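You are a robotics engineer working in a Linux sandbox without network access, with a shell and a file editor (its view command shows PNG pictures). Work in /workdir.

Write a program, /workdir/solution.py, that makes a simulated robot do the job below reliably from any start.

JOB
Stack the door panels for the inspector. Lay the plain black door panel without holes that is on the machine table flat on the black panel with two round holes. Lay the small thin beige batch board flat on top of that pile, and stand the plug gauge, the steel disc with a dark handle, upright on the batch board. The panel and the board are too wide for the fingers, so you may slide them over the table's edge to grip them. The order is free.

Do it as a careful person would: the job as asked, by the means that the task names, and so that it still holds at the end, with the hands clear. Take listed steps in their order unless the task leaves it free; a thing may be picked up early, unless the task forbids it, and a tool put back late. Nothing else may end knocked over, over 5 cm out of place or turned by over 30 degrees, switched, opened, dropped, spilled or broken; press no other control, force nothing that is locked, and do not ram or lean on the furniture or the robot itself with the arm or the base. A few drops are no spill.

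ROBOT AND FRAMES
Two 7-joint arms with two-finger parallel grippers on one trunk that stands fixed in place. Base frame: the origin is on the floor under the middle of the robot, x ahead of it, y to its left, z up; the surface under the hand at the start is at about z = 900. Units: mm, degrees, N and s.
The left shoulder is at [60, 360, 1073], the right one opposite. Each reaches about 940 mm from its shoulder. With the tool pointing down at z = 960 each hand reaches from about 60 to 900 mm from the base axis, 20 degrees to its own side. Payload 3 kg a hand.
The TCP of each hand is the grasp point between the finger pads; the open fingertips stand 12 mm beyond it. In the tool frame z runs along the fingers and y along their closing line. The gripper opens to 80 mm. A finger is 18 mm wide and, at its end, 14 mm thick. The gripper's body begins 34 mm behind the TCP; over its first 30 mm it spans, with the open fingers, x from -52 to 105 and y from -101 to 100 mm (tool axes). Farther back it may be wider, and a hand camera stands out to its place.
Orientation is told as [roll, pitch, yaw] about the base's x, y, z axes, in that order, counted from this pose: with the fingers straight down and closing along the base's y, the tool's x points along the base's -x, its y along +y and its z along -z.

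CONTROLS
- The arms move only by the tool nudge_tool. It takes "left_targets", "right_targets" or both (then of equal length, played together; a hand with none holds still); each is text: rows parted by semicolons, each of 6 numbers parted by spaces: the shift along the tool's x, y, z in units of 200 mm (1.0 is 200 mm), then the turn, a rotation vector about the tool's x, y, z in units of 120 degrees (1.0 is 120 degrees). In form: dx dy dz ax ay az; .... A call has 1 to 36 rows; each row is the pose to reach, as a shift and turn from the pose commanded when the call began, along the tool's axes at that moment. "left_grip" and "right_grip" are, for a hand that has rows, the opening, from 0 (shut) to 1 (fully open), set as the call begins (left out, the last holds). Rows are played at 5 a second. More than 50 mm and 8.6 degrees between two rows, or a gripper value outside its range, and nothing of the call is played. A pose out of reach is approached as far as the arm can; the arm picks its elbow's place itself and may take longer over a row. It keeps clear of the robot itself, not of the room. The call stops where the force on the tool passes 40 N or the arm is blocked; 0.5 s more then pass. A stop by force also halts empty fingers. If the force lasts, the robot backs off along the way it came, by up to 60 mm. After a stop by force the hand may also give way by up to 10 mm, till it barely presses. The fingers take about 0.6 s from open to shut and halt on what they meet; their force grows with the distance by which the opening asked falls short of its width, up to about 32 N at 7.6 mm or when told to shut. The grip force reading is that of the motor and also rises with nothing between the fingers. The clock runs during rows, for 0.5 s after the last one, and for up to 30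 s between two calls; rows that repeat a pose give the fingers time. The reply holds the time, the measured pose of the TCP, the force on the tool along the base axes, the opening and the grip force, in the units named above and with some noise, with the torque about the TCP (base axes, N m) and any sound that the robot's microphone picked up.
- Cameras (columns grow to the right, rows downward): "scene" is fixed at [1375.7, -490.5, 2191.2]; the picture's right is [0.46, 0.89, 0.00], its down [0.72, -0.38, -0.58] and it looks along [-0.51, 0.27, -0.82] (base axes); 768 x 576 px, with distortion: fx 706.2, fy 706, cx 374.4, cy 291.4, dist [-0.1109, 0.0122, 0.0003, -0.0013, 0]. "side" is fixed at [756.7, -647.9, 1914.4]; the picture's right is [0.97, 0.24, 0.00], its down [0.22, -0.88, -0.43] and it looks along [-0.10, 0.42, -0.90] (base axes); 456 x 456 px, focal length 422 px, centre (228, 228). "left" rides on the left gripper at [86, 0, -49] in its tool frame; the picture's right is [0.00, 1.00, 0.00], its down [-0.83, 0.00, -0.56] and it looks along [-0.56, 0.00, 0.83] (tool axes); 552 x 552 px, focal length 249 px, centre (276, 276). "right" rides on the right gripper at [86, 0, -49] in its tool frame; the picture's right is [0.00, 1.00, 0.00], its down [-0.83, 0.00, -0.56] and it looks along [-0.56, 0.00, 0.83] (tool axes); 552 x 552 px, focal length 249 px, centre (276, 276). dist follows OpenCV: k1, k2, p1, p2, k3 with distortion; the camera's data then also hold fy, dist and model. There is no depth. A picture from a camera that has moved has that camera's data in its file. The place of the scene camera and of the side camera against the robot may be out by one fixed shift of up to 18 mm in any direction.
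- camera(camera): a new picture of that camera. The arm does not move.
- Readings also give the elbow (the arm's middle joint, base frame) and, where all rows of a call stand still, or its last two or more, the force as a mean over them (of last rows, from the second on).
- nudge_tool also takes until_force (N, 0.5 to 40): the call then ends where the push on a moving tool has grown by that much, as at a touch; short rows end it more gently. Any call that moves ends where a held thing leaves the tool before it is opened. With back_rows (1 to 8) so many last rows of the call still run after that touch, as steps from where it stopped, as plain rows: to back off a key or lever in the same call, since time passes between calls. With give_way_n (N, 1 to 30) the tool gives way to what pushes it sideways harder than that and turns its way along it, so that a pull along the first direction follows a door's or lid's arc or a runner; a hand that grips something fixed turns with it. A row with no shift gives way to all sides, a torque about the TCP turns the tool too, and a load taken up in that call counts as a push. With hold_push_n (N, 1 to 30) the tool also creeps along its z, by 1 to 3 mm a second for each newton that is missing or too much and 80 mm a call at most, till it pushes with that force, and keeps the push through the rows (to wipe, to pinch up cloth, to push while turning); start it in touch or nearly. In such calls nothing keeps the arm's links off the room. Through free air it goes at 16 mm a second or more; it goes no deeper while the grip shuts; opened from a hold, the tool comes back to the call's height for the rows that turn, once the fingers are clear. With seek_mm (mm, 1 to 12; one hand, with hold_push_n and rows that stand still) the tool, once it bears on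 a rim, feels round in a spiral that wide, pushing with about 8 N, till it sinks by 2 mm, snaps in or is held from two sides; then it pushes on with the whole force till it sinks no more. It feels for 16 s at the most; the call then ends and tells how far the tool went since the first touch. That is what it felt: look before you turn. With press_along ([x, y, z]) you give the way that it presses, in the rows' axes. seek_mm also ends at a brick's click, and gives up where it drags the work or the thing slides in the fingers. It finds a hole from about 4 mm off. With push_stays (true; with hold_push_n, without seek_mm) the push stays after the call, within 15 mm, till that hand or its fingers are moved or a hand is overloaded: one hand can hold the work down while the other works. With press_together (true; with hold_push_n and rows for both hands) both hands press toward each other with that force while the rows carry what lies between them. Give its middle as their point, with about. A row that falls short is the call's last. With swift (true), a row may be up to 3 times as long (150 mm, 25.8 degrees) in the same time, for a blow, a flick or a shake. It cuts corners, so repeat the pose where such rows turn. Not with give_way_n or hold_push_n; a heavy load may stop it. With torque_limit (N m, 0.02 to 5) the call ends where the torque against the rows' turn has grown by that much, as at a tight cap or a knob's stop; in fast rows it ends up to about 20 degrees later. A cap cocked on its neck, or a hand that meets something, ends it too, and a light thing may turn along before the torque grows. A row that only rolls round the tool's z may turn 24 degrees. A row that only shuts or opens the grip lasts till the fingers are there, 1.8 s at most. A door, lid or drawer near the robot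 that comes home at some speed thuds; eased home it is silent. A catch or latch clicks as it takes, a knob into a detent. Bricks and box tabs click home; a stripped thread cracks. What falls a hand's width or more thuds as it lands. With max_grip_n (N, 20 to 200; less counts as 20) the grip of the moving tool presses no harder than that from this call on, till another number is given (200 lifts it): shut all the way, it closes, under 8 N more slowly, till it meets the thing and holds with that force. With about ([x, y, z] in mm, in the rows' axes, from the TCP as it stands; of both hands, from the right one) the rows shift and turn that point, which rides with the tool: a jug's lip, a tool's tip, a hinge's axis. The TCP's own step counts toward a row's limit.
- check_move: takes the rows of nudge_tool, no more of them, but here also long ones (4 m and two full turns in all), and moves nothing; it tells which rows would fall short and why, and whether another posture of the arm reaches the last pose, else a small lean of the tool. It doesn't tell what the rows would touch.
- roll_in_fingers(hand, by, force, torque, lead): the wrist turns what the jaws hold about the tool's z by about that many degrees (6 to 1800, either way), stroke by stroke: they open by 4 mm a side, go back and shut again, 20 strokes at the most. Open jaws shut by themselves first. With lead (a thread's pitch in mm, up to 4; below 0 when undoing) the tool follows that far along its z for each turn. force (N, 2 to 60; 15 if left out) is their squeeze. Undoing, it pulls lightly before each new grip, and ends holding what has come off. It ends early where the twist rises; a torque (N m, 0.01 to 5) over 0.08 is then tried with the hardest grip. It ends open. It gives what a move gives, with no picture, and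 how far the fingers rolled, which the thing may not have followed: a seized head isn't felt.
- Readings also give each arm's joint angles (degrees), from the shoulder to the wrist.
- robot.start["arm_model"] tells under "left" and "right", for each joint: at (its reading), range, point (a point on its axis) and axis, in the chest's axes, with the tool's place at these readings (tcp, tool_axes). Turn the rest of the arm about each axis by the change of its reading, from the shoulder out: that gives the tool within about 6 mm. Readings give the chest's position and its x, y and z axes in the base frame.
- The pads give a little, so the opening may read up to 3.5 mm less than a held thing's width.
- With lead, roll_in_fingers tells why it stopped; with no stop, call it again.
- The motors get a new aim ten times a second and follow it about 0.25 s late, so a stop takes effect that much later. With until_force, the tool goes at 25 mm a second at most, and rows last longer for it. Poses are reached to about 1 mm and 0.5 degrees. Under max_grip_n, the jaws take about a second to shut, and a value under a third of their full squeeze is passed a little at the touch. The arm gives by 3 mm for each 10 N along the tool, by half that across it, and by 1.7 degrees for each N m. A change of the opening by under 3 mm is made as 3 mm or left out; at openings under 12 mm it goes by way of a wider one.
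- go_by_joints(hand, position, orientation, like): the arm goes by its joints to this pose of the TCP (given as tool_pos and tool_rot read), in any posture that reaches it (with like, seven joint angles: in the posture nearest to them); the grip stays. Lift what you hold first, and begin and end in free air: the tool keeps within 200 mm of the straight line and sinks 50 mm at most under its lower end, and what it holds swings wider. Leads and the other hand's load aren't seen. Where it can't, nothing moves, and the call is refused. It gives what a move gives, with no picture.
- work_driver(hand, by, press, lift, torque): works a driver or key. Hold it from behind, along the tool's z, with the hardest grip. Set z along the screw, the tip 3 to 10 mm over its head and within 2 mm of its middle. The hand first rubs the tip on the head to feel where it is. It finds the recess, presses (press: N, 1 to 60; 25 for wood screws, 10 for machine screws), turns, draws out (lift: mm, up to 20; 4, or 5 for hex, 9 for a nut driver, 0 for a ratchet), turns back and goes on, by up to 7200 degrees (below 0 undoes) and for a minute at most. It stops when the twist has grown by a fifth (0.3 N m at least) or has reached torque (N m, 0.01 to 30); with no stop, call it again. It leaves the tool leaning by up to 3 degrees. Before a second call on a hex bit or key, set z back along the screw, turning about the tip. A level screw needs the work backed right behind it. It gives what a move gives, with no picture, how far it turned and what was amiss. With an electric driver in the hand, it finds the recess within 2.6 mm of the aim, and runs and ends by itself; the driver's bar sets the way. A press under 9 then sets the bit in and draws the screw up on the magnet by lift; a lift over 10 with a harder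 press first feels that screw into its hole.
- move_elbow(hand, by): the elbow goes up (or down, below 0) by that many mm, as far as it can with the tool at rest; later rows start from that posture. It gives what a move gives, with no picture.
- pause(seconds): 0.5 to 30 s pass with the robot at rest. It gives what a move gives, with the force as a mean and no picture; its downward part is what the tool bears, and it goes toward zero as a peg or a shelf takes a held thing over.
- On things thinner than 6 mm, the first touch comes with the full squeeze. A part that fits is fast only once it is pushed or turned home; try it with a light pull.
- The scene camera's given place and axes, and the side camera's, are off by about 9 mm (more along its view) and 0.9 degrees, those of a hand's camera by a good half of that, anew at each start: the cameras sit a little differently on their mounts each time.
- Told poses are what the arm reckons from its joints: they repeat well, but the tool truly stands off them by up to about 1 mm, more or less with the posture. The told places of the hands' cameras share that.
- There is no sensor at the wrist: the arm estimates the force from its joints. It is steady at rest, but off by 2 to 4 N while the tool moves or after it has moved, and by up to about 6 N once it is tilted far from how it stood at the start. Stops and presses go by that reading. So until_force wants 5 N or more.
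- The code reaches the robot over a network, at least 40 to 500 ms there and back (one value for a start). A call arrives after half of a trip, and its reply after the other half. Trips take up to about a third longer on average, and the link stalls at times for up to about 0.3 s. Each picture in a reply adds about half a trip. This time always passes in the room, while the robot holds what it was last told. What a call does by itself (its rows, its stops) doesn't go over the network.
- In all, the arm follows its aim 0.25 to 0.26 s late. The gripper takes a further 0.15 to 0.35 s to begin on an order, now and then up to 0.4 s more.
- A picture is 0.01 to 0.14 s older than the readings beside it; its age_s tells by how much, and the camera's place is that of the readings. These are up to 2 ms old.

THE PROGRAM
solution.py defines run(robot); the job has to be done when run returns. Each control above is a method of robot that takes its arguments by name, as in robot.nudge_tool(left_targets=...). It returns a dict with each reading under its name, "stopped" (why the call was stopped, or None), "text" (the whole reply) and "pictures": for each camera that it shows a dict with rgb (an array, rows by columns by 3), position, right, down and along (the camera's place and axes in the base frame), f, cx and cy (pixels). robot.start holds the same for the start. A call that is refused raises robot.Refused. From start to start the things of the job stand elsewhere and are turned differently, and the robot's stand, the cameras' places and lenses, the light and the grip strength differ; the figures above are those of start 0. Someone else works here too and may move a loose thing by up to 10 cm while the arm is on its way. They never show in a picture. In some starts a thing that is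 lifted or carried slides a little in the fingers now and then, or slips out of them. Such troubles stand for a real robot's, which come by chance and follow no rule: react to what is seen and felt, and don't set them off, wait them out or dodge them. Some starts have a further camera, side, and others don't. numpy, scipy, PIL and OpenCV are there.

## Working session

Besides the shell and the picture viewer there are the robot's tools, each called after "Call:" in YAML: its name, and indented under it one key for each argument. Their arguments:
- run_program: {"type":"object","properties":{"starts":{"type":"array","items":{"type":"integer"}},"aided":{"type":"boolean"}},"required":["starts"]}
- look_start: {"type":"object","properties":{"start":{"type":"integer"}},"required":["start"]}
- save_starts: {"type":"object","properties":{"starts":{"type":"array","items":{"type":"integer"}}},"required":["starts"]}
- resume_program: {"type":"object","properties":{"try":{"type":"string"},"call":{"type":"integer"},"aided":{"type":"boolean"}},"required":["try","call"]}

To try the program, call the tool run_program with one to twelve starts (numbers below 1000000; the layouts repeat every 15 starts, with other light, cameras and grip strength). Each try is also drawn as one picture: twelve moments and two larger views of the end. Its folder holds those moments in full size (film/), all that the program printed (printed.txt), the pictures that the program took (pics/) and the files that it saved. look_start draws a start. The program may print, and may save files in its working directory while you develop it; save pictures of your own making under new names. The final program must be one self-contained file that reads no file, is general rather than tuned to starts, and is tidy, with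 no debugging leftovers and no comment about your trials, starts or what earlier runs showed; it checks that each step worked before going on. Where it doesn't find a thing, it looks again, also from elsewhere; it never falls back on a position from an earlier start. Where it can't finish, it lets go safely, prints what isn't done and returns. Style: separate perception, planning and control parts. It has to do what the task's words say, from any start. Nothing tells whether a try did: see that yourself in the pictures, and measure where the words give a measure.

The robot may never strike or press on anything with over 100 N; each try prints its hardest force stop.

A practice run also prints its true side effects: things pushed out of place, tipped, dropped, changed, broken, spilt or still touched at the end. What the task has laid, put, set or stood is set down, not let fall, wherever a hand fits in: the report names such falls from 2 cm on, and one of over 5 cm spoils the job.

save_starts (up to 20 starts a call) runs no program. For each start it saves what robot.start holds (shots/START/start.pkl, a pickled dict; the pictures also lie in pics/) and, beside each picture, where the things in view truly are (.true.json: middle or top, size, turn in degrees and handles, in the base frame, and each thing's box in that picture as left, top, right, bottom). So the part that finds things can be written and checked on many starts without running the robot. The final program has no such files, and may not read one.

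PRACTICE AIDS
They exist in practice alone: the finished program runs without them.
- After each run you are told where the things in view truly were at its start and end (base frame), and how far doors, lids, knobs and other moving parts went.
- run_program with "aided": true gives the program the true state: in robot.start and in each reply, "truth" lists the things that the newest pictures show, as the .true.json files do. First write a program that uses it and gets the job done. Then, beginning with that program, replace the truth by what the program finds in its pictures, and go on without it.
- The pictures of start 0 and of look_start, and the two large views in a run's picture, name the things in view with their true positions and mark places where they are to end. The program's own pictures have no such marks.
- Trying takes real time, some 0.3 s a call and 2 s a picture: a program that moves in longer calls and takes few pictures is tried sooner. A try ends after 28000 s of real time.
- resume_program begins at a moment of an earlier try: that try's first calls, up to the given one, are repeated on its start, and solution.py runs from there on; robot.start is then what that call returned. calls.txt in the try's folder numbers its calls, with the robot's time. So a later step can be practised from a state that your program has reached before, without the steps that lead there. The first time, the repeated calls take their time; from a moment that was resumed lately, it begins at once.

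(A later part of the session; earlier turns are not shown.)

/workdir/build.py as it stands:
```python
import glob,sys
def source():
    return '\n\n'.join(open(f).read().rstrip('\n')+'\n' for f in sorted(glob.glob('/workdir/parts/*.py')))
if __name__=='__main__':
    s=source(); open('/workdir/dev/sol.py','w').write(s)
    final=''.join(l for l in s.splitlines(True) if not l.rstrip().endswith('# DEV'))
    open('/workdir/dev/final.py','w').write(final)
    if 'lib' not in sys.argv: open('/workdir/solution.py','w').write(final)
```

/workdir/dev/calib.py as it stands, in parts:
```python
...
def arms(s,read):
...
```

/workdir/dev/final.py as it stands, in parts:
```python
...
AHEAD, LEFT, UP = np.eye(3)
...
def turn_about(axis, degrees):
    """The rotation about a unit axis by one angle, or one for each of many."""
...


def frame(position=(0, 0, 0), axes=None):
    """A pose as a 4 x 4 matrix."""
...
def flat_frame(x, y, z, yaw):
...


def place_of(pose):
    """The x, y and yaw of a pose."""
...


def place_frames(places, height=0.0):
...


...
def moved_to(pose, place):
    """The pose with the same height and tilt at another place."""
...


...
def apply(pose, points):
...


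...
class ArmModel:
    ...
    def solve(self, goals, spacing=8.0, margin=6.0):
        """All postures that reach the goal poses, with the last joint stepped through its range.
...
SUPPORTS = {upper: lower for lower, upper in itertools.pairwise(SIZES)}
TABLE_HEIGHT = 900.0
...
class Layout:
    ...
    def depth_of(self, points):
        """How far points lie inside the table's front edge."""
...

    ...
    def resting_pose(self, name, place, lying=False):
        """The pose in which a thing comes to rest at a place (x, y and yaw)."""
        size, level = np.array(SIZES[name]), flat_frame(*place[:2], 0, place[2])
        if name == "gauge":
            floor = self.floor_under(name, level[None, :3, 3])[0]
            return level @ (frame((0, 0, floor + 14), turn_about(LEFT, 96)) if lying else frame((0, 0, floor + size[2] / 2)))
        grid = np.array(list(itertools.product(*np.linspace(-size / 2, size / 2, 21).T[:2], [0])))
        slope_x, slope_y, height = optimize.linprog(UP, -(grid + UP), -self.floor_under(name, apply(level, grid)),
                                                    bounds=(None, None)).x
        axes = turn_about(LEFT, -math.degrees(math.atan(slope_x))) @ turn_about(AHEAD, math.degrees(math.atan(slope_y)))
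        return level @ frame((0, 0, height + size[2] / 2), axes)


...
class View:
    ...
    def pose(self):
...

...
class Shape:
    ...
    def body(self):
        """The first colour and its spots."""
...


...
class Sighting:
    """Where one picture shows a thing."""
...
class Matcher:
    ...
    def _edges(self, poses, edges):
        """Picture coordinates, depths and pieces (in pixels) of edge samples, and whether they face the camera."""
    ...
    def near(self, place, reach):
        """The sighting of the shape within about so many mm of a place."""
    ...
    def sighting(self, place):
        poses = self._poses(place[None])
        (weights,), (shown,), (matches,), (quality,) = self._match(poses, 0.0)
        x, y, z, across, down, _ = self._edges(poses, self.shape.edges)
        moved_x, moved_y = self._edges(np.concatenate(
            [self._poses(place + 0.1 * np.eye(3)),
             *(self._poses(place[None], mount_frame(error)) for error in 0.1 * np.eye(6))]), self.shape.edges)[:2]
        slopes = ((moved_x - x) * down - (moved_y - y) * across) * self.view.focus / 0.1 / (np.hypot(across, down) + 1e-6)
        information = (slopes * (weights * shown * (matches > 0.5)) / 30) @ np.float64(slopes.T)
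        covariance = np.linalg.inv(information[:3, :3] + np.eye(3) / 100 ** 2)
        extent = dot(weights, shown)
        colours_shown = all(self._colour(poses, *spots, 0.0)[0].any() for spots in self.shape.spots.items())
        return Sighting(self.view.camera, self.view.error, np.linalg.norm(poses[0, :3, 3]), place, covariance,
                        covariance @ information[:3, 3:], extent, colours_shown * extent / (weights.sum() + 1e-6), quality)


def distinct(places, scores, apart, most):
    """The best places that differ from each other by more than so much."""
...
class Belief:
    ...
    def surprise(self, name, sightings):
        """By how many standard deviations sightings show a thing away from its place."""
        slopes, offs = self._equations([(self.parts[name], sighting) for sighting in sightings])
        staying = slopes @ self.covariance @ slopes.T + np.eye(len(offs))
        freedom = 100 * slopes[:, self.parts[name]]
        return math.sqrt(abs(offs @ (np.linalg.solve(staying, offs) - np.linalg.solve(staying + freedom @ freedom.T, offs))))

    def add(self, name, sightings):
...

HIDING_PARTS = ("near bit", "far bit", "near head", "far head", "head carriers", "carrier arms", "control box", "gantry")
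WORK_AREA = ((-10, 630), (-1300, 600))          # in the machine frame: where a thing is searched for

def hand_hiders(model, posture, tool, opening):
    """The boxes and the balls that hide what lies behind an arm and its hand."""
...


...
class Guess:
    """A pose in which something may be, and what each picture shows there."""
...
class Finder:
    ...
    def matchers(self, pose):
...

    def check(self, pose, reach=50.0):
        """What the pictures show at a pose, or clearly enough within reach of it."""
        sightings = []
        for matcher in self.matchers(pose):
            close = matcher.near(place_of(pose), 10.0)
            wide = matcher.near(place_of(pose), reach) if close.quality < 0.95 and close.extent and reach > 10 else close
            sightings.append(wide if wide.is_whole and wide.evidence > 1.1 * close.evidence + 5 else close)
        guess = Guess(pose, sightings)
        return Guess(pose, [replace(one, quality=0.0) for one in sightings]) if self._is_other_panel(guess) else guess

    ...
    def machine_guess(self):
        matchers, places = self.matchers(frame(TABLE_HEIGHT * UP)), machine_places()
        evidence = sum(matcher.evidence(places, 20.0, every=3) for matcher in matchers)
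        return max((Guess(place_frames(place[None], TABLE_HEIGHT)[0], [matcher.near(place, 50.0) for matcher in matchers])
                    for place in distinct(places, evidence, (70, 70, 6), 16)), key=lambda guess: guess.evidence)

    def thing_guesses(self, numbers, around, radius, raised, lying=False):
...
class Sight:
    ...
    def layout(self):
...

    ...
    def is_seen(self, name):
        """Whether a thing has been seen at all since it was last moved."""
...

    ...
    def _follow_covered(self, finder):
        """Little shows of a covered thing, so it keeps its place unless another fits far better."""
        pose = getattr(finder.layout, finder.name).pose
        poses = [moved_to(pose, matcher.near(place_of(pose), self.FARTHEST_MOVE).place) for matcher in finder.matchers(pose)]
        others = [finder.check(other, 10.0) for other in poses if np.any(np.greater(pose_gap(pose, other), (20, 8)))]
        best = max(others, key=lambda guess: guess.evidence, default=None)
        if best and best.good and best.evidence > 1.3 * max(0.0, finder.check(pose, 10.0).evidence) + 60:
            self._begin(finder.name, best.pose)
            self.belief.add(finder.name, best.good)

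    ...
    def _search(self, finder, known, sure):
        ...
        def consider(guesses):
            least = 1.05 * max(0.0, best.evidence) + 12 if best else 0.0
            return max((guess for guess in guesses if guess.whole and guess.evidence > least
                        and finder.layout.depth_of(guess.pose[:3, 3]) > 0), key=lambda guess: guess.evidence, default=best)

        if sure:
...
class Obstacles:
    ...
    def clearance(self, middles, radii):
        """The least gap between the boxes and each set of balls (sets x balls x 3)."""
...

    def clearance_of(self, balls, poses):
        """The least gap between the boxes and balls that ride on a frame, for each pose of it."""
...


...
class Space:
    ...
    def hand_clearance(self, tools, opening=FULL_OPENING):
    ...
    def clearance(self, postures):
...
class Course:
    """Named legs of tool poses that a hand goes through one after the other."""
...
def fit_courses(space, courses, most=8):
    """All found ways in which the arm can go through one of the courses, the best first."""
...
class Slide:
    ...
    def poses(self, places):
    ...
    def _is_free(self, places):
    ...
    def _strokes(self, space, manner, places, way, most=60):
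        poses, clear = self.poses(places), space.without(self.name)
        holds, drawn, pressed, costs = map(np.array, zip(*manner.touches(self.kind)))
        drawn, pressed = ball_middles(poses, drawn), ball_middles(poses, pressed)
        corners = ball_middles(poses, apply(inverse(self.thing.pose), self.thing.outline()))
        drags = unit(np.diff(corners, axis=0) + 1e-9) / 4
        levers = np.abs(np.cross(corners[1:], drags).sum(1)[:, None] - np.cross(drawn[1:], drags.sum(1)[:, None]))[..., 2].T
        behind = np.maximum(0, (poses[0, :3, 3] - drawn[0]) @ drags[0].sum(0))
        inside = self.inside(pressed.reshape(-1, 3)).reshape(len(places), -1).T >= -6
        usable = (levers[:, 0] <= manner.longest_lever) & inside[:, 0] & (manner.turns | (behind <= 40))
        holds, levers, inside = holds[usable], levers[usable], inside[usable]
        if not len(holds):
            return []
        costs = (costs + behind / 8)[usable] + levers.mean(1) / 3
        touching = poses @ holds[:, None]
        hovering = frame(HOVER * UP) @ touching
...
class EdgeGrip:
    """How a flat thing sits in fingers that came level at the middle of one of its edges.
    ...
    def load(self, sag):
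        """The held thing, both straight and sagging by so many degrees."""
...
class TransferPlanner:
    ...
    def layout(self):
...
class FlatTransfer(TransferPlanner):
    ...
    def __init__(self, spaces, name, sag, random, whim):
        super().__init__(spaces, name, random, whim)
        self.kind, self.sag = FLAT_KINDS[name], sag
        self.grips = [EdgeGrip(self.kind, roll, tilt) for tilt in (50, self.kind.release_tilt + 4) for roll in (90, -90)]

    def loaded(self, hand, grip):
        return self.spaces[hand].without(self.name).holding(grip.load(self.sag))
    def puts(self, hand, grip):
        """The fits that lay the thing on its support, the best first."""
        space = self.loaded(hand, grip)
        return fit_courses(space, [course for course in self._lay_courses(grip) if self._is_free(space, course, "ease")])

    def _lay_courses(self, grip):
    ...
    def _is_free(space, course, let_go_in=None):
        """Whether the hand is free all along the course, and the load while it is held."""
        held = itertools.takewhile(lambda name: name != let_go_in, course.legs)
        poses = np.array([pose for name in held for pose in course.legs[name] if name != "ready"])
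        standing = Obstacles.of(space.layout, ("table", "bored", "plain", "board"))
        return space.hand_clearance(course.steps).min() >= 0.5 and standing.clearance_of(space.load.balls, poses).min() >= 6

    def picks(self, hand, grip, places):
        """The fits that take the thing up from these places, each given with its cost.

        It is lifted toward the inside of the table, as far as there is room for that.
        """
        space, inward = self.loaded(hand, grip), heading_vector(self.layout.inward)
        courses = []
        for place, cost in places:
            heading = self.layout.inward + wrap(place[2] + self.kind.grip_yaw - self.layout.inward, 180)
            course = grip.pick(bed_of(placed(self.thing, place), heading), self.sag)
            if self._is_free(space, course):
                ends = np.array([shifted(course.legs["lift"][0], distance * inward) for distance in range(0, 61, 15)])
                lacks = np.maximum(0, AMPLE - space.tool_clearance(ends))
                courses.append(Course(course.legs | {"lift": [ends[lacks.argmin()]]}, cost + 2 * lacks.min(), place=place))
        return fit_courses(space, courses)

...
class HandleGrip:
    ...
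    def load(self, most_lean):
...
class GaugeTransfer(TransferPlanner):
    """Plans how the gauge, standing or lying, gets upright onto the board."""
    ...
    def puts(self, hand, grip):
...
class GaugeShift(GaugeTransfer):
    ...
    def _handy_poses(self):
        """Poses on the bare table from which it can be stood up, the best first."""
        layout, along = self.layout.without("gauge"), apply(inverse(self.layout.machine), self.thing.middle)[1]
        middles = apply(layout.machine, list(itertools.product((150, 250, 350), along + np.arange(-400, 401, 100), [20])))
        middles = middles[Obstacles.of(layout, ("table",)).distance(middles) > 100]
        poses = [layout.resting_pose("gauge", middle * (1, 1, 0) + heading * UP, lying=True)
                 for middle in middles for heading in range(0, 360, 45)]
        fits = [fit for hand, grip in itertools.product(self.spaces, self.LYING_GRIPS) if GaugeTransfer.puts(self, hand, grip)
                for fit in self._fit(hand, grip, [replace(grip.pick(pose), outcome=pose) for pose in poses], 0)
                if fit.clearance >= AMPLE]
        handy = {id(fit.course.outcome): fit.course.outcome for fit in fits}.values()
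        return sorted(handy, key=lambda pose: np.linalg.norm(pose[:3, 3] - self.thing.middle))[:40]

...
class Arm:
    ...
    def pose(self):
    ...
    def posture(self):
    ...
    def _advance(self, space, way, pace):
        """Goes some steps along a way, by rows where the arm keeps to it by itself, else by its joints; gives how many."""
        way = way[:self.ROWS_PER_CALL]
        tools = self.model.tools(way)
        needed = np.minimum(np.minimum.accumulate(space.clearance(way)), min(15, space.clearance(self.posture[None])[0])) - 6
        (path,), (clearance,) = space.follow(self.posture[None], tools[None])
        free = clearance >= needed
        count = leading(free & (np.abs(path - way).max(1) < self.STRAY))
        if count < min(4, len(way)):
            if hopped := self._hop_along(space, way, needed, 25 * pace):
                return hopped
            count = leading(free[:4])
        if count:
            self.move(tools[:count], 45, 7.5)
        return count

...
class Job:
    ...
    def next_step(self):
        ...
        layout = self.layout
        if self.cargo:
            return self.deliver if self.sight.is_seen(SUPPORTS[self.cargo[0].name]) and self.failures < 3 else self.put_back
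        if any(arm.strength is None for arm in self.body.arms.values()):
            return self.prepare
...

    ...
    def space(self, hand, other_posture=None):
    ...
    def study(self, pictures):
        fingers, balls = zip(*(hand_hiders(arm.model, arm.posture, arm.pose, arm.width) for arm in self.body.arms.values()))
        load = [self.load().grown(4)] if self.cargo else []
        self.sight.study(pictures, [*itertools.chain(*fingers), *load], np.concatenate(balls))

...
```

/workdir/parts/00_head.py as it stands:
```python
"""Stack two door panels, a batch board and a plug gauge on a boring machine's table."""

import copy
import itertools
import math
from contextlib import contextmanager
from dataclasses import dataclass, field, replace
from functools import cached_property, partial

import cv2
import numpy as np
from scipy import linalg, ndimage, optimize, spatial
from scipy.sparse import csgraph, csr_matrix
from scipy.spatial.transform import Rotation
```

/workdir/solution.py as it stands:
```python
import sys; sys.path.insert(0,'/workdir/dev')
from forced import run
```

```bash
cd /workdir; python3 - <<'E'
def sub(f,a,b):
    f='parts/'+f; t=open(f).read(); assert t.count(a)==1,(f,a,t.count(a)); open(f,'w').write(t.replace(a,b))
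sub('30_workplace.py','''            return level @ (frame((0, 0, floor + 14), turn_about(LEFT, 96)) if lying else frame((0, 0, floor + size[2] / 2)))
''','''            height, tilt = (14, 96) if lying else (size[2] / 2, 0)
            return level @ frame((0, 0, floor + height), turn_about(LEFT, tilt))
''')
sub('44_search.py','''        x, y, z, across, down, _ = self._edges(poses, self.shape.edges)
        moved_x''','''        x, y, _, across, down, _ = self._edges(poses, self.shape.edges)
        moved_x''')
sub('44_search.py','''        slopes = ((moved_x - x) * down - (moved_y - y) * across) * self.view.focus / 0.1 / (np.hypot(across, down) + 1e-6)
''','''        aside = ((moved_x - x) * down - (moved_y - y) * across) / (np.hypot(across, down) + 1e-6)
        slopes = aside * self.view.focus / 0.1
''')
sub('44_search.py','''        return Sighting(self.view.camera, self.view.error, np.linalg.norm(poses[0, :3, 3]), place, covariance,
                        covariance @ information[:3, 3:], extent, colours_shown * extent / (weights.sum() + 1e-6), quality)
''','''        share = colours_shown * extent / (weights.sum() + 1e-6)
        return Sighting(self.view.camera, self.view.error, np.linalg.norm(poses[0, :3, 3]), place, covariance,
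                        covariance @ information[:3, 3:], extent, share, quality)
''')
sub('45_belief.py','''        return math.sqrt(abs(offs @ (np.linalg.solve(staying, offs) - np.linalg.solve(staying + freedom @ freedom.T, offs))))
''','''        moving = staying + freedom @ freedom.T
        return math.sqrt(abs(offs @ (np.linalg.solve(staying, offs) - np.linalg.solve(moving, offs))))
''')
sub('46_sight.py','''"carrier arms", "control box", "gantry")''','''"carrier arms", "control box",
                "gantry")''')
sub('46_sight.py','''            wide = matcher.near(place_of(pose), reach) if close.quality < 0.95 and close.extent and reach > 10 else close
''','''            in_doubt = close.quality < 0.95 and close.extent
            wide = matcher.near(place_of(pose), reach) if in_doubt and reach > 10 else close
''')
sub('46_sight.py','''        return max((Guess(place_frames(place[None], TABLE_HEIGHT)[0], [matcher.near(place, 50.0) for matcher in matchers])
                    for place in distinct(places, evidence, (70, 70, 6), 16)), key=lambda guess: guess.evidence)
''','''        guesses = [Guess(flat_frame(*place[:2], TABLE_HEIGHT, place[2]), [one.near(place, 50.0) for one in matchers])
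                   for place in distinct(places, evidence, (70, 70, 6), 16)]
        return max(guesses, key=lambda guess: guess.evidence)
''')
sub('46_sight.py','''        poses = [moved_to(pose, matcher.near(place_of(pose), self.FARTHEST_MOVE).place) for matcher in finder.matchers(pose)]
''','''        poses = [moved_to(pose, matcher.near(place_of(pose), self.FARTHEST_MOVE).place)
                 for matcher in finder.matchers(pose)]
''')
sub('46_sight.py','''            return max((guess for guess in guesses if guess.whole and guess.evidence > least
                        and finder.layout.depth_of(guess.pose[:3, 3]) > 0), key=lambda guess: guess.evidence, default=best)
''','''            better = [guess for guess in guesses
                      if guess.whole and guess.evidence > least and finder.layout.depth_of(guess.pose[:3, 3]) > 0]
            return max(better, key=lambda guess: guess.evidence, default=best)
''')
sub('54_skills.py','''        levers = np.abs(np.cross(corners[1:], drags).sum(1)[:, None] - np.cross(drawn[1:], drags.sum(1)[:, None]))[..., 2].T
''','''        torques = np.cross(corners[1:], drags).sum(1)[:, None] - np.cross(drawn[1:], drags.sum(1)[:, None])
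        levers = np.abs(torques[..., 2]).T
''')
sub('54_skills.py','''        self.grips = [EdgeGrip(self.kind, roll, tilt) for tilt in (50, self.kind.release_tilt + 4) for roll in (90, -90)]
''','''        self.grips = [EdgeGrip(self.kind, roll, tilt)
                      for tilt in (50, self.kind.release_tilt + 4) for roll in (90, -90)]
''')
sub('54_skills.py','''        return fit_courses(space, [course for course in self._lay_courses(grip) if self._is_free(space, course, "ease")])
''','''        courses = [course for course in self._lay_courses(grip) if self._is_free(space, course, "ease")]
        return fit_courses(space, courses)
''')
sub('54_skills.py','''        return space.hand_clearance(course.steps).min() >= 0.5 and standing.clearance_of(space.load.balls, poses).min() >= 6
''','''        return (space.hand_clearance(course.steps).min() >= 0.5
                and standing.clearance_of(space.load.balls, poses).min() >= 6)
''')
sub('54_skills.py','''                courses.append(Course(course.legs | {"lift": [ends[lacks.argmin()]]}, cost + 2 * lacks.min(), place=place))
''','''                legs = course.legs | {"lift": [ends[lacks.argmin()]]}
                courses.append(Course(legs, cost + 2 * lacks.min(), place=place))
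''')
sub('54_skills.py','''        middles = apply(layout.machine, list(itertools.product((150, 250, 350), along + np.arange(-400, 401, 100), [20])))
''','''        grid = list(itertools.product((150, 250, 350), along + np.arange(-400, 401, 100), [20]))
        middles = apply(layout.machine, grid)
''')
sub('54_skills.py','''        fits = [fit for hand, grip in itertools.product(self.spaces, self.LYING_GRIPS) if GaugeTransfer.puts(self, hand, grip)
''','''        fits = [fit for hand, grip in itertools.product(self.spaces, self.LYING_GRIPS)
                if GaugeTransfer.puts(self, hand, grip)
''')
sub('70_control.py','''"""Goes some steps along a way, by rows where the arm keeps to it by itself, else by its joints; gives how many."""''','''"""Goes some steps of a way, by rows where the arm keeps to it by itself, else by its joints; gives how many."""''')
sub('70_control.py','''        needed = np.minimum(np.minimum.accumulate(space.clearance(way)), min(15, space.clearance(self.posture[None])[0])) - 6
''','''        present = space.clearance(self.posture[None])[0]
        needed = np.minimum(np.minimum.accumulate(space.clearance(way)), min(15, present)) - 6
''')
sub('80_job.py','''            return self.deliver if self.sight.is_seen(SUPPORTS[self.cargo[0].name]) and self.failures < 3 else self.put_back
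''','''            can_go_on = self.sight.is_seen(SUPPORTS[self.cargo[0].name]) and self.failures < 3
            return self.deliver if can_go_on else self.put_back
''')
sub('80_job.py','''        fingers, balls = zip(*(hand_hiders(arm.model, arm.posture, arm.pose, arm.width) for arm in self.body.arms.values()))
''','''        arms = self.body.arms.values()
        fingers, balls = zip(*(hand_hiders(arm.model, arm.posture, arm.pose, arm.width) for arm in arms))
''')
E
python3 build.py; python3 dev/lint.py; grep -n "field" solution.py | head -5; grep -nE "DEV|DEBUG|start [0-9]" solution.py | head; cp solution.py out/final_v1.py
```

```text
unused ['board', 'plain']
long []
2974 lines
['print(f"Setback: {setback}.")', 'print(f"Not done: {\'; \'.join(undone)}." if undone else "Done: the pile is stacked and the hands are clear.")']
7:from dataclasses import dataclass, field, replace
410:PANEL_RECESS = 2.4          # the field inside a panel's frame lies this much lower
495:            in_field = (thing.size == PANEL_SIZE) & Block(thing.pose, PANEL_FIELD).covers(points)
496:            tops = thing.top - PANEL_RECESS * in_field - (points - thing.middle)[:, :2] @ thing.pose[:2, 2]
688:    field = Block.spanning(np.eye(4), (-132, 132), (-65, 65), z).outline()
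```

```bash
cd /workdir; sed -i 's/from dataclasses import dataclass, field, replace/from dataclasses import dataclass, replace/' parts/00_head.py; grep -n "field(" parts/*.py; python3 build.py; python3 -c "import solution; print('ok')"; rm -rf __pycache__; cp solution.py out/final_v1.py
```

```text
ok
```

Call:
run_program:
  starts: [401,402,403,404,405,406,407,408,409,410,411,412]

```text
start 401: the program ran to its end; ended at 455 s after 265 calls; force stops 4, the hardest at 40 N; side effects: none; picture: runs/035_start401/film.png
truly, at the start (base frame, mm): door panel middle [560.0, 481.0, 909.0], turned -99.0 degrees; bored door panel middle [645.0, -176.0, 909.0], turned 101.0 degrees; batch board middle [538.0, -471.0, 903.0], turned 23.0 degrees; plug gauge middle [642.0, 191.0, 938.0], turned -99.0 degrees; second cup bit middle [496.0, 409.0, 1102.0], turned to 0.0 degrees (shut 0.0, open 360.0); second boring head middle [494.0, 409.0, 1290.0], slid to -0.0 (shut 0.0, open 192.0); emergency stop button middle [883.0, -420.0, 1090.0], slid to 0.0 (shut 0.0, open 12.0); drill head switch middle [899.0, -345.0, 1085.0], turned to 0.0 degrees (shut 0.0, open 90.0); second head switch middle [899.0, -285.0, 1085.0], turned to 90.0 degrees (shut 0.0, open 90.0); mains switch middle [900.0, -415.0, 1175.0], turned to 90.0 degrees (shut 0.0, open 90.0); first head switch middle [899.0, -225.0, 1085.0], turned to 90.0 degrees (shut 0.0, open 90.0); motor stop button middle [904.0, -150.0, 1085.0], slid to -0.0 (shut 0.0, open 5.0); second depth wheel middle [450.0, 409.0, 1398.0], turned to 180.0 degrees (shut 0.0, open 180.0); air valve lever middle [887.0, -542.0, 1120.0], turned to 90.0 degrees (shut 0.0, open 90.0); motor start button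 middle [904.0, -80.0, 1085.0], slid to -0.0 (shut 0.0, open 5.0)
truly, at the end (base frame, mm): door panel middle [655.0, -174.0, 927.0], turned -79.0 degrees; bored door panel middle [645.0, -176.0, 909.0], turned 101.0 degrees; batch board middle [658.0, -178.0, 936.0], turned 90.0 degrees; plug gauge middle [657.0, -178.0, 977.0], turned -89.0 degrees
truly, parts that move: second cup bit turns from 0 (shut) to 360 (open) degrees: 0 at the start, 0 to 0 on the way, 0 at the end; second boring head slides from 0 (shut) to 192 (open) mm: -0 at the start, -0 to -0 on the way, -0 at the end; emergency stop button slides from 0 (shut) to 12 (open) mm: 0 at the start, 0 to 0 on the way, 0 at the end; drill head switch turns from 0 (shut) to 90 (open) degrees: 0 at the start, 0 to 0 on the way, 0 at the end; second head switch turns from 0 (shut) to 90 (open) degrees: 90 at the start, 90 to 90 on the way, 90 at the end; mains switch turns from 0 (shut) to 90 (open) degrees: 90 at the start, 90 to 90 on the way, 90 at the end; first head switch turns from 0 (shut) to 90 (open) degrees: 90 at the start, 90 to 90 on the way, 90 at the end; motor stop button slides from 0 (shut) to 5 (open) mm: -0 at the start, -0 to -0 on the way, -0 at the end
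Setback: the right arm has not come into the planned posture.
Setback: the right hand is held up again and again.
Setback: the held thing has slipped out of the fingers.
Setback: the held thing has slipped out of the fingers.
Done: the pile is stacked and the hands are clear.

start 402: the program ran to its end; ended at 465 s after 243 calls; force stops 2, the hardest at 40 N; side effects: none; picture: runs/035_start402/film.png
truly, at the start (base frame, mm): door panel middle [478.0, 446.0, 909.0], turned -58.0 degrees; bored door panel middle [443.0, 24.0, 909.0], turned 95.0 degrees; batch board middle [401.0, -260.0, 903.0], turned -8.0 degrees; plug gauge middle [864.0, -26.0, 938.0], turned 11.0 degrees; emergency stop button middle [883.0, -320.0, 1090.0], slid to 0.0 (shut 0.0, open 12.0); drill head switch middle [899.0, -245.0, 1085.0], turned to 0.0 degrees (shut 0.0, open 90.0); second head switch middle [899.0, -185.0, 1085.0], turned to 90.0 degrees (shut 0.0, open 90.0); mains switch middle [900.0, -315.0, 1175.0], turned to 90.0 degrees (shut 0.0, open 90.0); first head switch middle [899.0, -125.0, 1085.0], turned to 90.0 degrees (shut 0.0, open 90.0); second cup bit middle [496.0, 509.0, 1102.0], turned to 0.0 degrees (shut 0.0, open 360.0); second boring head middle [494.0, 509.0, 1290.0], slid to -0.0 (shut 0.0, open 192.0); air valve lever middle [887.0, -442.0, 1120.0], turned to 90.0 degrees (shut 0.0, open 90.0); motor stop button middle [904.0, -50.0, 1085.0], slid to -0.0 (shut 0.0, open 5.0); counter reset button middle [904.0, -50.0, 1175.0], slid to -0.0 (shut 0.0, open 5.0); motor start button middle [904.0, 20.0, 1085.0], slid to -0.0 (shut 0.0, open 5.0); second depth wheel middle [450.0, 509.0, 1398.0], turned to 180.0 degrees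 (shut 0.0, open 180.0)
truly, at the end (base frame, mm): door panel middle [434.0, 24.0, 927.0], turned -85.0 degrees; bored door panel middle [443.0, 24.0, 909.0], turned 95.0 degrees; batch board middle [438.0, 23.0, 936.0], turned 85.0 degrees; plug gauge middle [438.0, 26.0, 977.0], turned -50.0 degrees
truly, parts that move: emergency stop button slides from 0 (shut) to 12 (open) mm: 0 at the start, 0 to 0 on the way, 0 at the end; drill head switch turns from 0 (shut) to 90 (open) degrees: 0 at the start, 0 to 0 on the way, 0 at the end; second head switch turns from 0 (shut) to 90 (open) degrees: 90 at the start, 90 to 90 on the way, 90 at the end; mains switch turns from 0 (shut) to 90 (open) degrees: 90 at the start, 90 to 90 on the way, 90 at the end; first head switch turns from 0 (shut) to 90 (open) degrees: 90 at the start, 90 to 90 on the way, 90 at the end; second cup bit turns from 0 (shut) to 360 (open) degrees: 0 at the start, 0 to 0 on the way, 0 at the end; second boring head slides from 0 (shut) to 192 (open) mm: -0 at the start, -0 to -0 on the way, -0 at the end; air valve lever turns from 0 (shut) to 90 (open) degrees: 90 at the start, 90 to 90 on the way, 90 at the end
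Done: the pile is stacked and the hands are clear.

start 403: the program ran to its end; ended at 356 s after 183 calls; force stops 0; side effects: none; picture: runs/035_start403/film.png
truly, at the start (base frame, mm): door panel middle [623.0, 341.0, 909.0], turned 129.0 degrees; bored door panel middle [647.0, -95.0, 909.0], turned 83.0 degrees; batch board middle [610.0, -415.0, 903.0], turned -125.0 degrees; plug gauge middle [905.0, -206.0, 938.0], turned 82.0 degrees; second cup bit middle [646.0, 359.0, 1102.0], turned to 0.0 degrees (shut 0.0, open 360.0); second boring head middle [644.0, 359.0, 1290.0], slid to -0.0 (shut 0.0, open 192.0); second depth wheel middle [600.0, 359.0, 1398.0], turned to 180.0 degrees (shut 0.0, open 180.0)
truly, at the end (base frame, mm): door panel middle [641.0, -95.0, 927.0], turned 83.0 degrees; bored door panel middle [647.0, -95.0, 909.0], turned 83.0 degrees; batch board middle [642.0, -96.0, 936.0], turned -97.0 degrees; plug gauge middle [643.0, -95.0, 977.0], turned 22.0 degrees
truly, parts that move: second cup bit turns from 0 (shut) to 360 (open) degrees: 0 at the start, 0 to 0 on the way, 0 at the end; second boring head slides from 0 (shut) to 192 (open) mm: -0 at the start, -0 to -0 on the way, -0 at the end; second depth wheel turns from 0 (shut) to 180 (open) degrees: 180 at the start, 180 to 180 on the way, 180 at the end; first boring head slides from 0 (shut) to 192 (open) mm: -0 at the start, -0 to -0 on the way, -0 at the end; hinge arm turns from 0 (shut) to 100 (open) degrees: -0 at the start, -0 to -0 on the way, -0 at the end; air valve lever turns from 0 (shut) to 90 (open) degrees: 90 at the start, 90 to 90 on the way, 90 at the end; first head switch turns from 0 (shut) to 90 (open) degrees: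 90 at the start, 90 to 90 on the way, 90 at the end; second head switch turns from 0 (shut) to 90 (open) degrees: 90 at the start, 90 to 90 on the way, 90 at the end
Done: the pile is stacked and the hands are clear.

start 404: the program ran to its end; ended at 586 s after 302 calls; force stops 2, the hardest at 40 N; side effects: none; picture: runs/035_start404/film.png
truly, at the start (base frame, mm): door panel middle [476.0, 319.0, 909.0], turned -24.0 degrees; bored door panel middle [720.0, -277.0, 909.0], turned 179.0 degrees; batch board middle [413.0, -411.0, 903.0], turned 67.0 degrees; plug gauge middle [602.0, 8.0, 938.0], turned 39.0 degrees; second cup bit middle [496.0, 309.0, 1102.0], turned to 0.0 degrees (shut 0.0, open 360.0); second boring head middle [494.0, 309.0, 1290.0], slid to -0.0 (shut 0.0, open 192.0); second depth wheel middle [449.0, 309.0, 1398.0], turned to 180.0 degrees (shut 0.0, open 180.0); bore button middle [904.0, -105.0, 1085.0], slid to -0.0 (shut 0.0, open 5.0)
truly, at the end (base frame, mm): door panel middle [718.0, -274.0, 927.0], turned -179.0 degrees; bored door panel middle [720.0, -277.0, 909.0], turned 179.0 degrees; batch board middle [718.0, -275.0, 939.0], turned 37.0 degrees; plug gauge middle [719.0, -275.0, 980.0], turned 39.0 degrees
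truly, parts that move: second cup bit turns from 0 (shut) to 360 (open) degrees: 0 at the start, 0 to 0 on the way, 0 at the end; second boring head slides from 0 (shut) to 192 (open) mm: -0 at the start, -0 to -0 on the way, -0 at the end; second depth wheel turns from 0 (shut) to 180 (open) degrees: 180 at the start, 180 to 180 on the way, 180 at the end; bore button slides from 0 (shut) to 5 (open) mm: -0 at the start, -0 to -0 on the way, -0 at the end; first boring head slides from 0 (shut) to 192 (open) mm: -0 at the start, -0 to -0 on the way, -0 at the end; hinge arm turns from 0 (shut) to 100 (open) degrees: -0 at the start, -0 to -0 on the way, -0 at the end; hinge arm turns from 0 (shut) to 100 (open) degrees: -0 at the start, -0 to -0 on the way, -0 at the end; hinge arm turns from 0 (shut) to 100 (open) degrees: -0 at the start, -0 to -0 on the way, -0 at the end
Setback: the right arm has not come into the planned posture.
Done: the pile is stacked and the hands are clear.

start 405: the program ran to its end; ended at 421 s after 226 calls; force stops 0; side effects: none; picture: runs/035_start405/film.png
truly, at the start (base frame, mm): door panel middle [654.0, 456.0, 909.0], turned -112.0 degrees; bored door panel middle [662.0, -10.0, 909.0], turned 102.0 degrees; batch board middle [756.0, -522.0, 903.0], turned -113.0 degrees; plug gauge middle [852.0, -103.0, 938.0], turned -107.0 degrees; second cup bit middle [696.0, 359.0, 1102.0], turned to 0.0 degrees (shut 0.0, open 360.0); second boring head middle [694.0, 359.0, 1290.0], slid to -0.0 (shut 0.0, open 192.0); second depth wheel middle [650.0, 359.0, 1398.0], turned to 180.0 degrees (shut 0.0, open 180.0)
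truly, at the end (base frame, mm): door panel middle [662.0, -10.0, 927.0], turned -78.0 degrees; bored door panel middle [663.0, -10.0, 909.0], turned 102.0 degrees; batch board middle [662.0, -9.0, 936.0], turned -88.0 degrees; plug gauge middle [662.0, -9.0, 977.0], turned -165.0 degrees
truly, parts that move: second cup bit turns from 0 (shut) to 360 (open) degrees: 0 at the start, 0 to 0 on the way, 0 at the end; second boring head slides from 0 (shut) to 192 (open) mm: -0 at the start, -0 to -0 on the way, -0 at the end; second depth wheel turns from 0 (shut) to 180 (open) degrees: 180 at the start, 180 to 180 on the way, 180 at the end; first boring head slides from 0 (shut) to 192 (open) mm: -0 at the start, -0 to -0 on the way, -0 at the end; first cup bit turns from 0 (shut) to 360 (open) degrees: 0 at the start, 0 to 0 on the way, 0 at the end; hinge arm turns from 0 (shut) to 100 (open) degrees: -0 at the start, -0 to -0 on the way, -0 at the end; hinge arm turns from 0 (shut) to 100 (open) degrees: -0 at the start, -0 to -0 on the way, -0 at the end; hinge arm turns from 0 (shut) to 100 (open) degrees: -0 at the start, -0 to -0 on the way, -0 at the end
Done: the pile is stacked and the hands are clear.

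start 406: the program ran to its end; ended at 568 s after 284 calls; force stops 1, the hardest at 40 N; side effects: none; picture: runs/035_start406/film.png
truly, at the start (base frame, mm): door panel middle [713.0, -177.0, 909.0], turned 116.0 degrees; bored door panel middle [351.0, -622.0, 909.0], turned 14.0 degrees; batch board middle [3.0, -779.0, 903.0], turned 175.0 degrees; plug gauge middle [556.0, -448.0, 938.0], turned 28.0 degrees; second cup bit middle [675.0, -238.0, 1102.0], turned to 0.0 degrees (shut 0.0, open 360.0); first cup bit middle [847.0, -65.0, 1102.0], turned to 0.0 degrees (shut 0.0, open 360.0); second boring head middle [674.0, -237.0, 1290.0], slid to -0.0 (shut 0.0, open 192.0); first boring head middle [846.0, -64.0, 1290.0], slid to -0.0 (shut 0.0, open 192.0); second depth wheel middle [642.0, -205.0, 1398.0], turned to 180.0 degrees (shut 0.0, open 180.0); wood chip middle [936.0, 16.0, 902.0], turned -105.0 degrees; wood chip middle [976.0, -18.0, 902.0], turned -115.0 degrees
truly, at the end (base frame, mm): door panel middle [350.0, -622.0, 927.0], turned -166.0 degrees; bored door panel middle [350.0, -622.0, 909.0], turned 14.0 degrees; batch board middle [350.0, -622.0, 936.0], turned -156.0 degrees; plug gauge middle [349.0, -623.0, 977.0], turned 148.0 degrees
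truly, parts that move: second cup bit turns from 0 (shut) to 360 (open) degrees: 0 at the start, 0 to 0 on the way, 0 at the end; first cup bit turns from 0 (shut) to 360 (open) degrees: 0 at the start, 0 to 0 on the way, 0 at the end; second boring head slides from 0 (shut) to 192 (open) mm: -0 at the start, -0 to -0 on the way, -0 at the end; first boring head slides from 0 (shut) to 192 (open) mm: -0 at the start, -0 to -0 on the way, -0 at the end; second depth wheel turns from 0 (shut) to 180 (open) degrees: 180 at the start, 180 to 180 on the way, 180 at the end; mains switch turns from 0 (shut) to 90 (open) degrees: 90 at the start, 90 to 90 on the way, 90 at the end; emergency stop button slides from 0 (shut) to 12 (open) mm: 0 at the start, 0 to 0 on the way, 0 at the end; air valve lever turns from 0 (shut) to 90 (open) degrees: 90 at the start, 90 to 90 on the way, 90 at the end
Done: the pile is stacked and the hands are clear.

start 407: the program ran to its end; ended at 730 s after 329 calls; force stops 0; side effects: none; picture: runs/035_start407/film.png
truly, at the start (base frame, mm): door panel middle [266.0, 658.0, 909.0], turned 57.0 degrees; bored door panel middle [562.0, 377.0, 909.0], turned 133.0 degrees; batch board middle [887.0, 117.0, 903.0], turned 89.0 degrees; plug gauge middle [774.0, 687.0, 938.0], turned -2.0 degrees; second cup bit middle [203.0, 710.0, 1102.0], turned to 0.0 degrees (shut 0.0, open 360.0); first cup bit middle [30.0, 883.0, 1102.0], turned to 0.0 degrees (shut 0.0, open 360.0); second boring head middle [202.0, 709.0, 1290.0], slid to -0.0 (shut 0.0, open 192.0); first boring head middle [29.0, 882.0, 1290.0], slid to -0.0 (shut 0.0, open 192.0); second depth wheel middle [170.0, 678.0, 1398.0], turned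 to 180.0 degrees (shut 0.0, open 180.0); wood chip middle [-17.0, 1011.0, 902.0], turned -25.0 degrees
truly, at the end (base frame, mm): door panel middle [566.0, 378.0, 927.0], turned 134.0 degrees; bored door panel middle [562.0, 377.0, 909.0], turned 133.0 degrees; batch board middle [567.0, 375.0, 936.0], turned 124.0 degrees; plug gauge middle [568.0, 373.0, 977.0], turned -22.0 degrees; first boring head middle [29.0, 882.0, 1290.0], slid to -0.0 (shut 0.0, open 192.0); first cup bit middle [30.0, 883.0, 1102.0], turned to 0.0 degrees (shut 0.0, open 360.0); second boring head middle [202.0, 709.0, 1290.0], slid to -0.0 (shut 0.0, open 192.0); second cup bit middle [203.0, 710.0, 1102.0], turned to 0.0 degrees (shut 0.0, open 360.0); second depth wheel middle [170.0, 678.0, 1398.0], turned to 180.0 degrees (shut 0.0, open 180.0); wood chip middle [-17.0, 1011.0, 902.0], turned -25.0 degrees
truly, parts that move: second cup bit turns from 0 (shut) to 360 (open) degrees: 0 at the start, 0 to 0 on the way, 0 at the end; first cup bit turns from 0 (shut) to 360 (open) degrees: 0 at the start, 0 to 0 on the way, 0 at the end; second boring head slides from 0 (shut) to 192 (open) mm: -0 at the start, -0 to -0 on the way, -0 at the end; first boring head slides from 0 (shut) to 192 (open) mm: -0 at the start, -0 to -0 on the way, -0 at the end; second depth wheel turns from 0 (shut) to 180 (open) degrees: 180 at the start, 180 to 180 on the way, 180 at the end; bore button slides from 0 (shut) to 5 (open) mm: -0 at the start, -0 to -0 on the way, -0 at the end; motor start button slides from 0 (shut) to 5 (open) mm: -0 at the start, -0 to -0 on the way, -0 at the end; counter reset button slides from 0 (shut) to 5 (open) mm: -0 at the start, -0 to -0 on the way, -0 at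 the end
Setback: the held thing has slipped out of the fingers.
Done: the pile is stacked and the hands are clear.

start 408: the program ran to its end; ended at 390 s after 209 calls; force stops 2, the hardest at 40 N; side effects: none; picture: runs/035_start408/film.png
truly, at the start (base frame, mm): door panel middle [741.0, -124.0, 909.0], turned 74.0 degrees; bored door panel middle [383.0, -453.0, 909.0], turned -141.0 degrees; batch board middle [91.0, -632.0, 903.0], turned -62.0 degrees; plug gauge middle [444.0, -701.0, 938.0], turned 50.0 degrees; motor start button middle [653.0, -766.0, 1085.0], slid to -0.0 (shut 0.0, open 5.0); counter reset button middle [604.0, -816.0, 1175.0], slid to -0.0 (shut 0.0, open 5.0); first head switch middle [547.0, -865.0, 1085.0], turned to 90.0 degrees (shut 0.0, open 90.0); second cup bit middle [710.0, -132.0, 1102.0], turned to 0.0 degrees (shut 0.0, open 360.0); second boring head middle [709.0, -131.0, 1290.0], slid to -0.0 (shut 0.0, open 192.0)
truly, at the end (base frame, mm): door panel middle [388.0, -456.0, 927.0], turned -141.0 degrees; bored door panel middle [382.0, -453.0, 909.0], turned -141.0 degrees; batch board middle [389.0, -452.0, 936.0], turned -141.0 degrees; plug gauge middle [390.0, -451.0, 977.0], turned 50.0 degrees
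truly, parts that move: motor start button slides from 0 (shut) to 5 (open) mm: -0 at the start, -0 to -0 on the way, -0 at the end; counter reset button slides from 0 (shut) to 5 (open) mm: -0 at the start, -0 to -0 on the way, -0 at the end; first head switch turns from 0 (shut) to 90 (open) degrees: 90 at the start, 90 to 90 on the way, 90 at the end; second cup bit turns from 0 (shut) to 360 (open) degrees: 0 at the start, 0 to 0 on the way, 0 at the end; second boring head slides from 0 (shut) to 192 (open) mm: -0 at the start, -0 to -0 on the way, -0 at the end; emergency stop button slides from 0 (shut) to 12 (open) mm: 0 at the start, 0 to 0 on the way, 0 at the end; mains switch turns from 0 (shut) to 90 (open) degrees: 90 at the start, 90 to 90 on the way, 90 at the end; first cup bit turns from 0 (shut) to 360 (open) degrees: 0 at the start, 0 to 0 on the way, 0 at the end
Setback: the batch board is not where it was taken to be.
Done: the pile is stacked and the hands are clear.

start 409: the program ran to its end; ended at 320 s after 188 calls; force stops 1, the hardest at 40 N; side effects: none; picture: runs/035_start409/film.png
truly, at the start (base frame, mm): door panel middle [726.0, -235.0, 909.0], turned 105.0 degrees; bored door panel middle [370.0, -606.0, 909.0], turned -150.0 degrees; batch board middle [166.0, -804.0, 903.0], turned 139.0 degrees; plug gauge middle [697.0, -812.0, 938.0], turned 89.0 degrees; second cup bit middle [746.0, -238.0, 1102.0], turned to 0.0 degrees (shut 0.0, open 360.0); second boring head middle [745.0, -237.0, 1290.0], slid to -0.0 (shut 0.0, open 192.0); second depth wheel middle [713.0, -205.0, 1398.0], turned to 180.0 degrees (shut 0.0, open 180.0); first cup bit middle [918.0, -65.0, 1102.0], turned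 to 0.0 degrees (shut 0.0, open 360.0); first boring head middle [917.0, -64.0, 1290.0], slid to -0.0 (shut 0.0, open 192.0); motor start button middle [689.0, -872.0, 1085.0], slid to -0.0 (shut 0.0, open 5.0); bore button middle [742.0, -819.0, 1085.0], slid to -0.0 (shut 0.0, open 5.0); counter reset button middle [639.0, -922.0, 1175.0], slid to -0.0 (shut 0.0, open 5.0)
truly, at the end (base frame, mm): door panel middle [372.0, -611.0, 927.0], turned -150.0 degrees; bored door panel middle [370.0, -606.0, 909.0], turned -150.0 degrees; batch board middle [373.0, -612.0, 936.0], turned -160.0 degrees; plug gauge middle [374.0, -614.0, 977.0], turned -151.0 degrees
truly, parts that move: second cup bit turns from 0 (shut) to 360 (open) degrees: 0 at the start, 0 to 0 on the way, 0 at the end; second boring head slides from 0 (shut) to 192 (open) mm: -0 at the start, -0 to -0 on the way, -0 at the end; second depth wheel turns from 0 (shut) to 180 (open) degrees: 180 at the start, 180 to 180 on the way, 180 at the end; first cup bit turns from 0 (shut) to 360 (open) degrees: 0 at the start, 0 to 0 on the way, 0 at the end; first boring head slides from 0 (shut) to 192 (open) mm: -0 at the start, -0 to -0 on the way, -0 at the end; motor start button slides from 0 (shut) to 5 (open) mm: -0 at the start, -0 to -0 on the way, -0 at the end; bore button slides from 0 (shut) to 5 (open) mm: -0 at the start, -0 to -0 on the way, -0 at the end; counter reset button slides from 0 (shut) to 5 (open) mm: -0 at the start, -0 to -0 on the way, -0 at the end
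Done: the pile is stacked and the hands are clear.

start 410: the program ran to its end; ended at 447 s after 200 calls; force stops 4, the hardest at 40 N; side effects: none; picture: runs/035_start410/film.png
truly, at the start (base frame, mm): door panel middle [597.0, 369.0, 909.0], turned -101.0 degrees; bored door panel middle [666.0, -156.0, 909.0], turned 108.0 degrees; batch board middle [611.0, -535.0, 903.0], turned -173.0 degrees; plug gauge middle [904.0, 195.0, 938.0], turned 90.0 degrees; second boring head middle [644.0, 409.0, 1290.0], slid to -0.0 (shut 0.0, open 192.0); second cup bit middle [646.0, 409.0, 1102.0], turned to 0.0 degrees (shut 0.0, open 360.0); second depth wheel middle [600.0, 409.0, 1398.0], turned to 180.0 degrees (shut 0.0, open 180.0)
truly, at the end (base frame, mm): door panel middle [659.0, -157.0, 927.0], turned -72.0 degrees; bored door panel middle [666.0, -156.0, 909.0], turned 108.0 degrees; batch board middle [661.0, -155.0, 936.0], turned -72.0 degrees; plug gauge middle [660.0, -155.0, 977.0], turned -10.0 degrees
truly, parts that move: second boring head slides from 0 (shut) to 192 (open) mm: -0 at the start, -0 to -0 on the way, -0 at the end; second cup bit turns from 0 (shut) to 360 (open) degrees: 0 at the start, 0 to 0 on the way, 0 at the end; second depth wheel turns from 0 (shut) to 180 (open) degrees: 180 at the start, 180 to 180 on the way, 180 at the end; first boring head slides from 0 (shut) to 192 (open) mm: -0 at the start, -0 to -0 on the way, -0 at the end; first cup bit turns from 0 (shut) to 360 (open) degrees: 0 at the start, 0 to 0 on the way, 0 at the end; bore button slides from 0 (shut) to 5 (open) mm: -0 at the start, -0 to -0 on the way, -0 at the end; motor start button slides from 0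 (shut) to 5 (open) mm: -0 at the start, -0 to -0 on the way, -0 at the end; motor stop button slides from 0 (shut) to 5 (open) mm: -0 at the start, -0 to -0 on the way, -0 at the end
Setback: the batch board is not where it was taken to be.
Done: the pile is stacked and the hands are clear.

start 411: the program ran to its end; ended at 536 s after 285 calls; force stops 0; side effects: none; picture: runs/035_start411/film.png
truly, at the start (base frame, mm): door panel middle [536.0, 515.0, 909.0], turned -154.0 degrees; bored door panel middle [601.0, -175.0, 909.0], turned 0.0 degrees; batch board middle [471.0, -496.0, 903.0], turned 25.0 degrees; plug gauge middle [771.0, 6.0, 938.0], turned 70.0 degrees; second cup bit middle [546.0, 459.0, 1102.0], turned to 0.0 degrees (shut 0.0, open 360.0); first cup bit middle [546.0, 703.0, 1102.0], turned to 0.0 degrees (shut 0.0, open 360.0); second boring head middle [544.0, 459.0, 1290.0], slid to -0.0 (shut 0.0, open 192.0); first boring head middle [544.0, 703.0, 1290.0], slid to -0.0 (shut 0.0, open 192.0); second depth wheel middle [500.0, 459.0, 1398.0], turned to 180.0 degrees (shut 0.0, open 180.0); hinge arm middle [697.0, -679.0, 940.0], turned to -0.0 degrees (shut 0.0, open 100.0); cup hinge middle [715.0, -678.0, 910.0], turned -88.0 degrees; wood chip middle [551.0, 823.0, 902.0], turned -60.0 degrees; hinge arm middle [775.0, -679.0, 940.0], turned to -0.0 degrees (shut 0.0, open 100.0); wood chip middle [603.0, 827.0, 902.0], turned -70.0 degrees; hinge arm middle [697.0, -761.0, 940.0], turned to -0.0 degrees (shut 0.0, open 100.0); cup hinge middle [793.0, -678.0, 910.0], turned -86.0 degrees
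truly, at the end (base frame, mm): door panel middle [600.0, -171.0, 927.0], turned 180.0 degrees; bored door panel middle [601.0, -176.0, 909.0], turned 0.0 degrees; batch board middle [598.0, -171.0, 936.0], turned 170.0 degrees; plug gauge middle [596.0, -171.0, 977.0], turned 31.0 degrees
truly, parts that move: second cup bit turns from 0 (shut) to 360 (open) degrees: 0 at the start, 0 to 0 on the way, 0 at the end; first cup bit turns from 0 (shut) to 360 (open) degrees: 0 at the start, 0 to 0 on the way, 0 at the end; second boring head slides from 0 (shut) to 192 (open) mm: -0 at the start, -0 to -0 on the way, -0 at the end; first boring head slides from 0 (shut) to 192 (open) mm: -0 at the start, -0 to -0 on the way, -0 at the end; second depth wheel turns from 0 (shut) to 180 (open) degrees: 180 at the start, 180 to 180 on the way, 180 at the end; hinge arm turns from 0 (shut) to 100 (open) degrees: -0 at the start, -0 to -0 on the way, -0 at the end; hinge arm turns from 0 (shut) to 100 (open) degrees: -0 at the start, -0 to -0 on the way, -0 at the end; hinge arm turns from 0 (shut) to 100 (open) degrees: -0 at the start, -0 to -0 on the way, -0 at the end
Setback: the held thing has slipped out of the fingers.
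Setback: the held thing has slipped out of the fingers.
Done: the pile is stacked and the hands are clear.

start 412: the program ran to its end; ended at 375 s after 212 calls; force stops 6, the hardest at 40 N; side effects: none; picture: runs/035_start412/film.png
truly, at the start (base frame, mm): door panel middle [827.0, -116.0, 909.0], turned -166.0 degrees; bored door panel middle [465.0, -590.0, 909.0], turned -141.0 degrees; batch board middle [188.0, -706.0, 903.0], turned 155.0 degrees; plug gauge middle [665.0, -417.0, 938.0], turned -20.0 degrees
truly, at the end (base frame, mm): door panel middle [464.0, -589.0, 927.0], turned -142.0 degrees; bored door panel middle [465.0, -591.0, 909.0], turned -141.0 degrees; batch board middle [465.0, -589.0, 936.0], turned -152.0 degrees; plug gauge middle [464.0, -588.0, 977.0], turned -21.0 degrees
truly, parts that move: first head switch turns from 0 (shut) to 90 (open) degrees: 90 at the start, 90 to 90 on the way, 90 at the end; second head switch turns from 0 (shut) to 90 (open) degrees: 90 at the start, 90 to 90 on the way, 90 at the end; motor start button slides from 0 (shut) to 5 (open) mm: -0 at the start, -0 to -0 on the way, -0 at the end; drill head switch turns from 0 (shut) to 90 (open) degrees: 0 at the start, 0 to 0 on the way, 0 at the end; mains switch turns from 0 (shut) to 90 (open) degrees: 90 at the start, 90 to 90 on the way, 90 at the end; second cup bit turns from 0 (shut) to 360 (open) degrees: 0 at the start, 0 to 0 on the way, 0 at the end; second boring head slides from 0 (shut) to 192 (open) mm: -0 at the start, -0 to -0 on the way, -0 at the end; first cup bit turns from 0 (shut) to 360 (open) degrees: 0 at the start, 0 to 0 on the way, 0 at the end
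Done: the pile is stacked and the hands are clear.
```

```bash
cd /workdir; for d in runs/035_*; do echo -n "$(basename $d):$(ls $d/pics | grep -c side) "; done; echo; for s in $(seq 0 34); do [ -f shots/$s/pics/000_side.png ] || echo -n "noside:$s "; done
```

```text
035_start401:56 035_start402:42 035_start403:34 035_start404:56 035_start405:40 035_start406:46 035_start407:64 035_start408:42 035_start409:36 035_start410:38 035_start411:60 035_start412:40 
```

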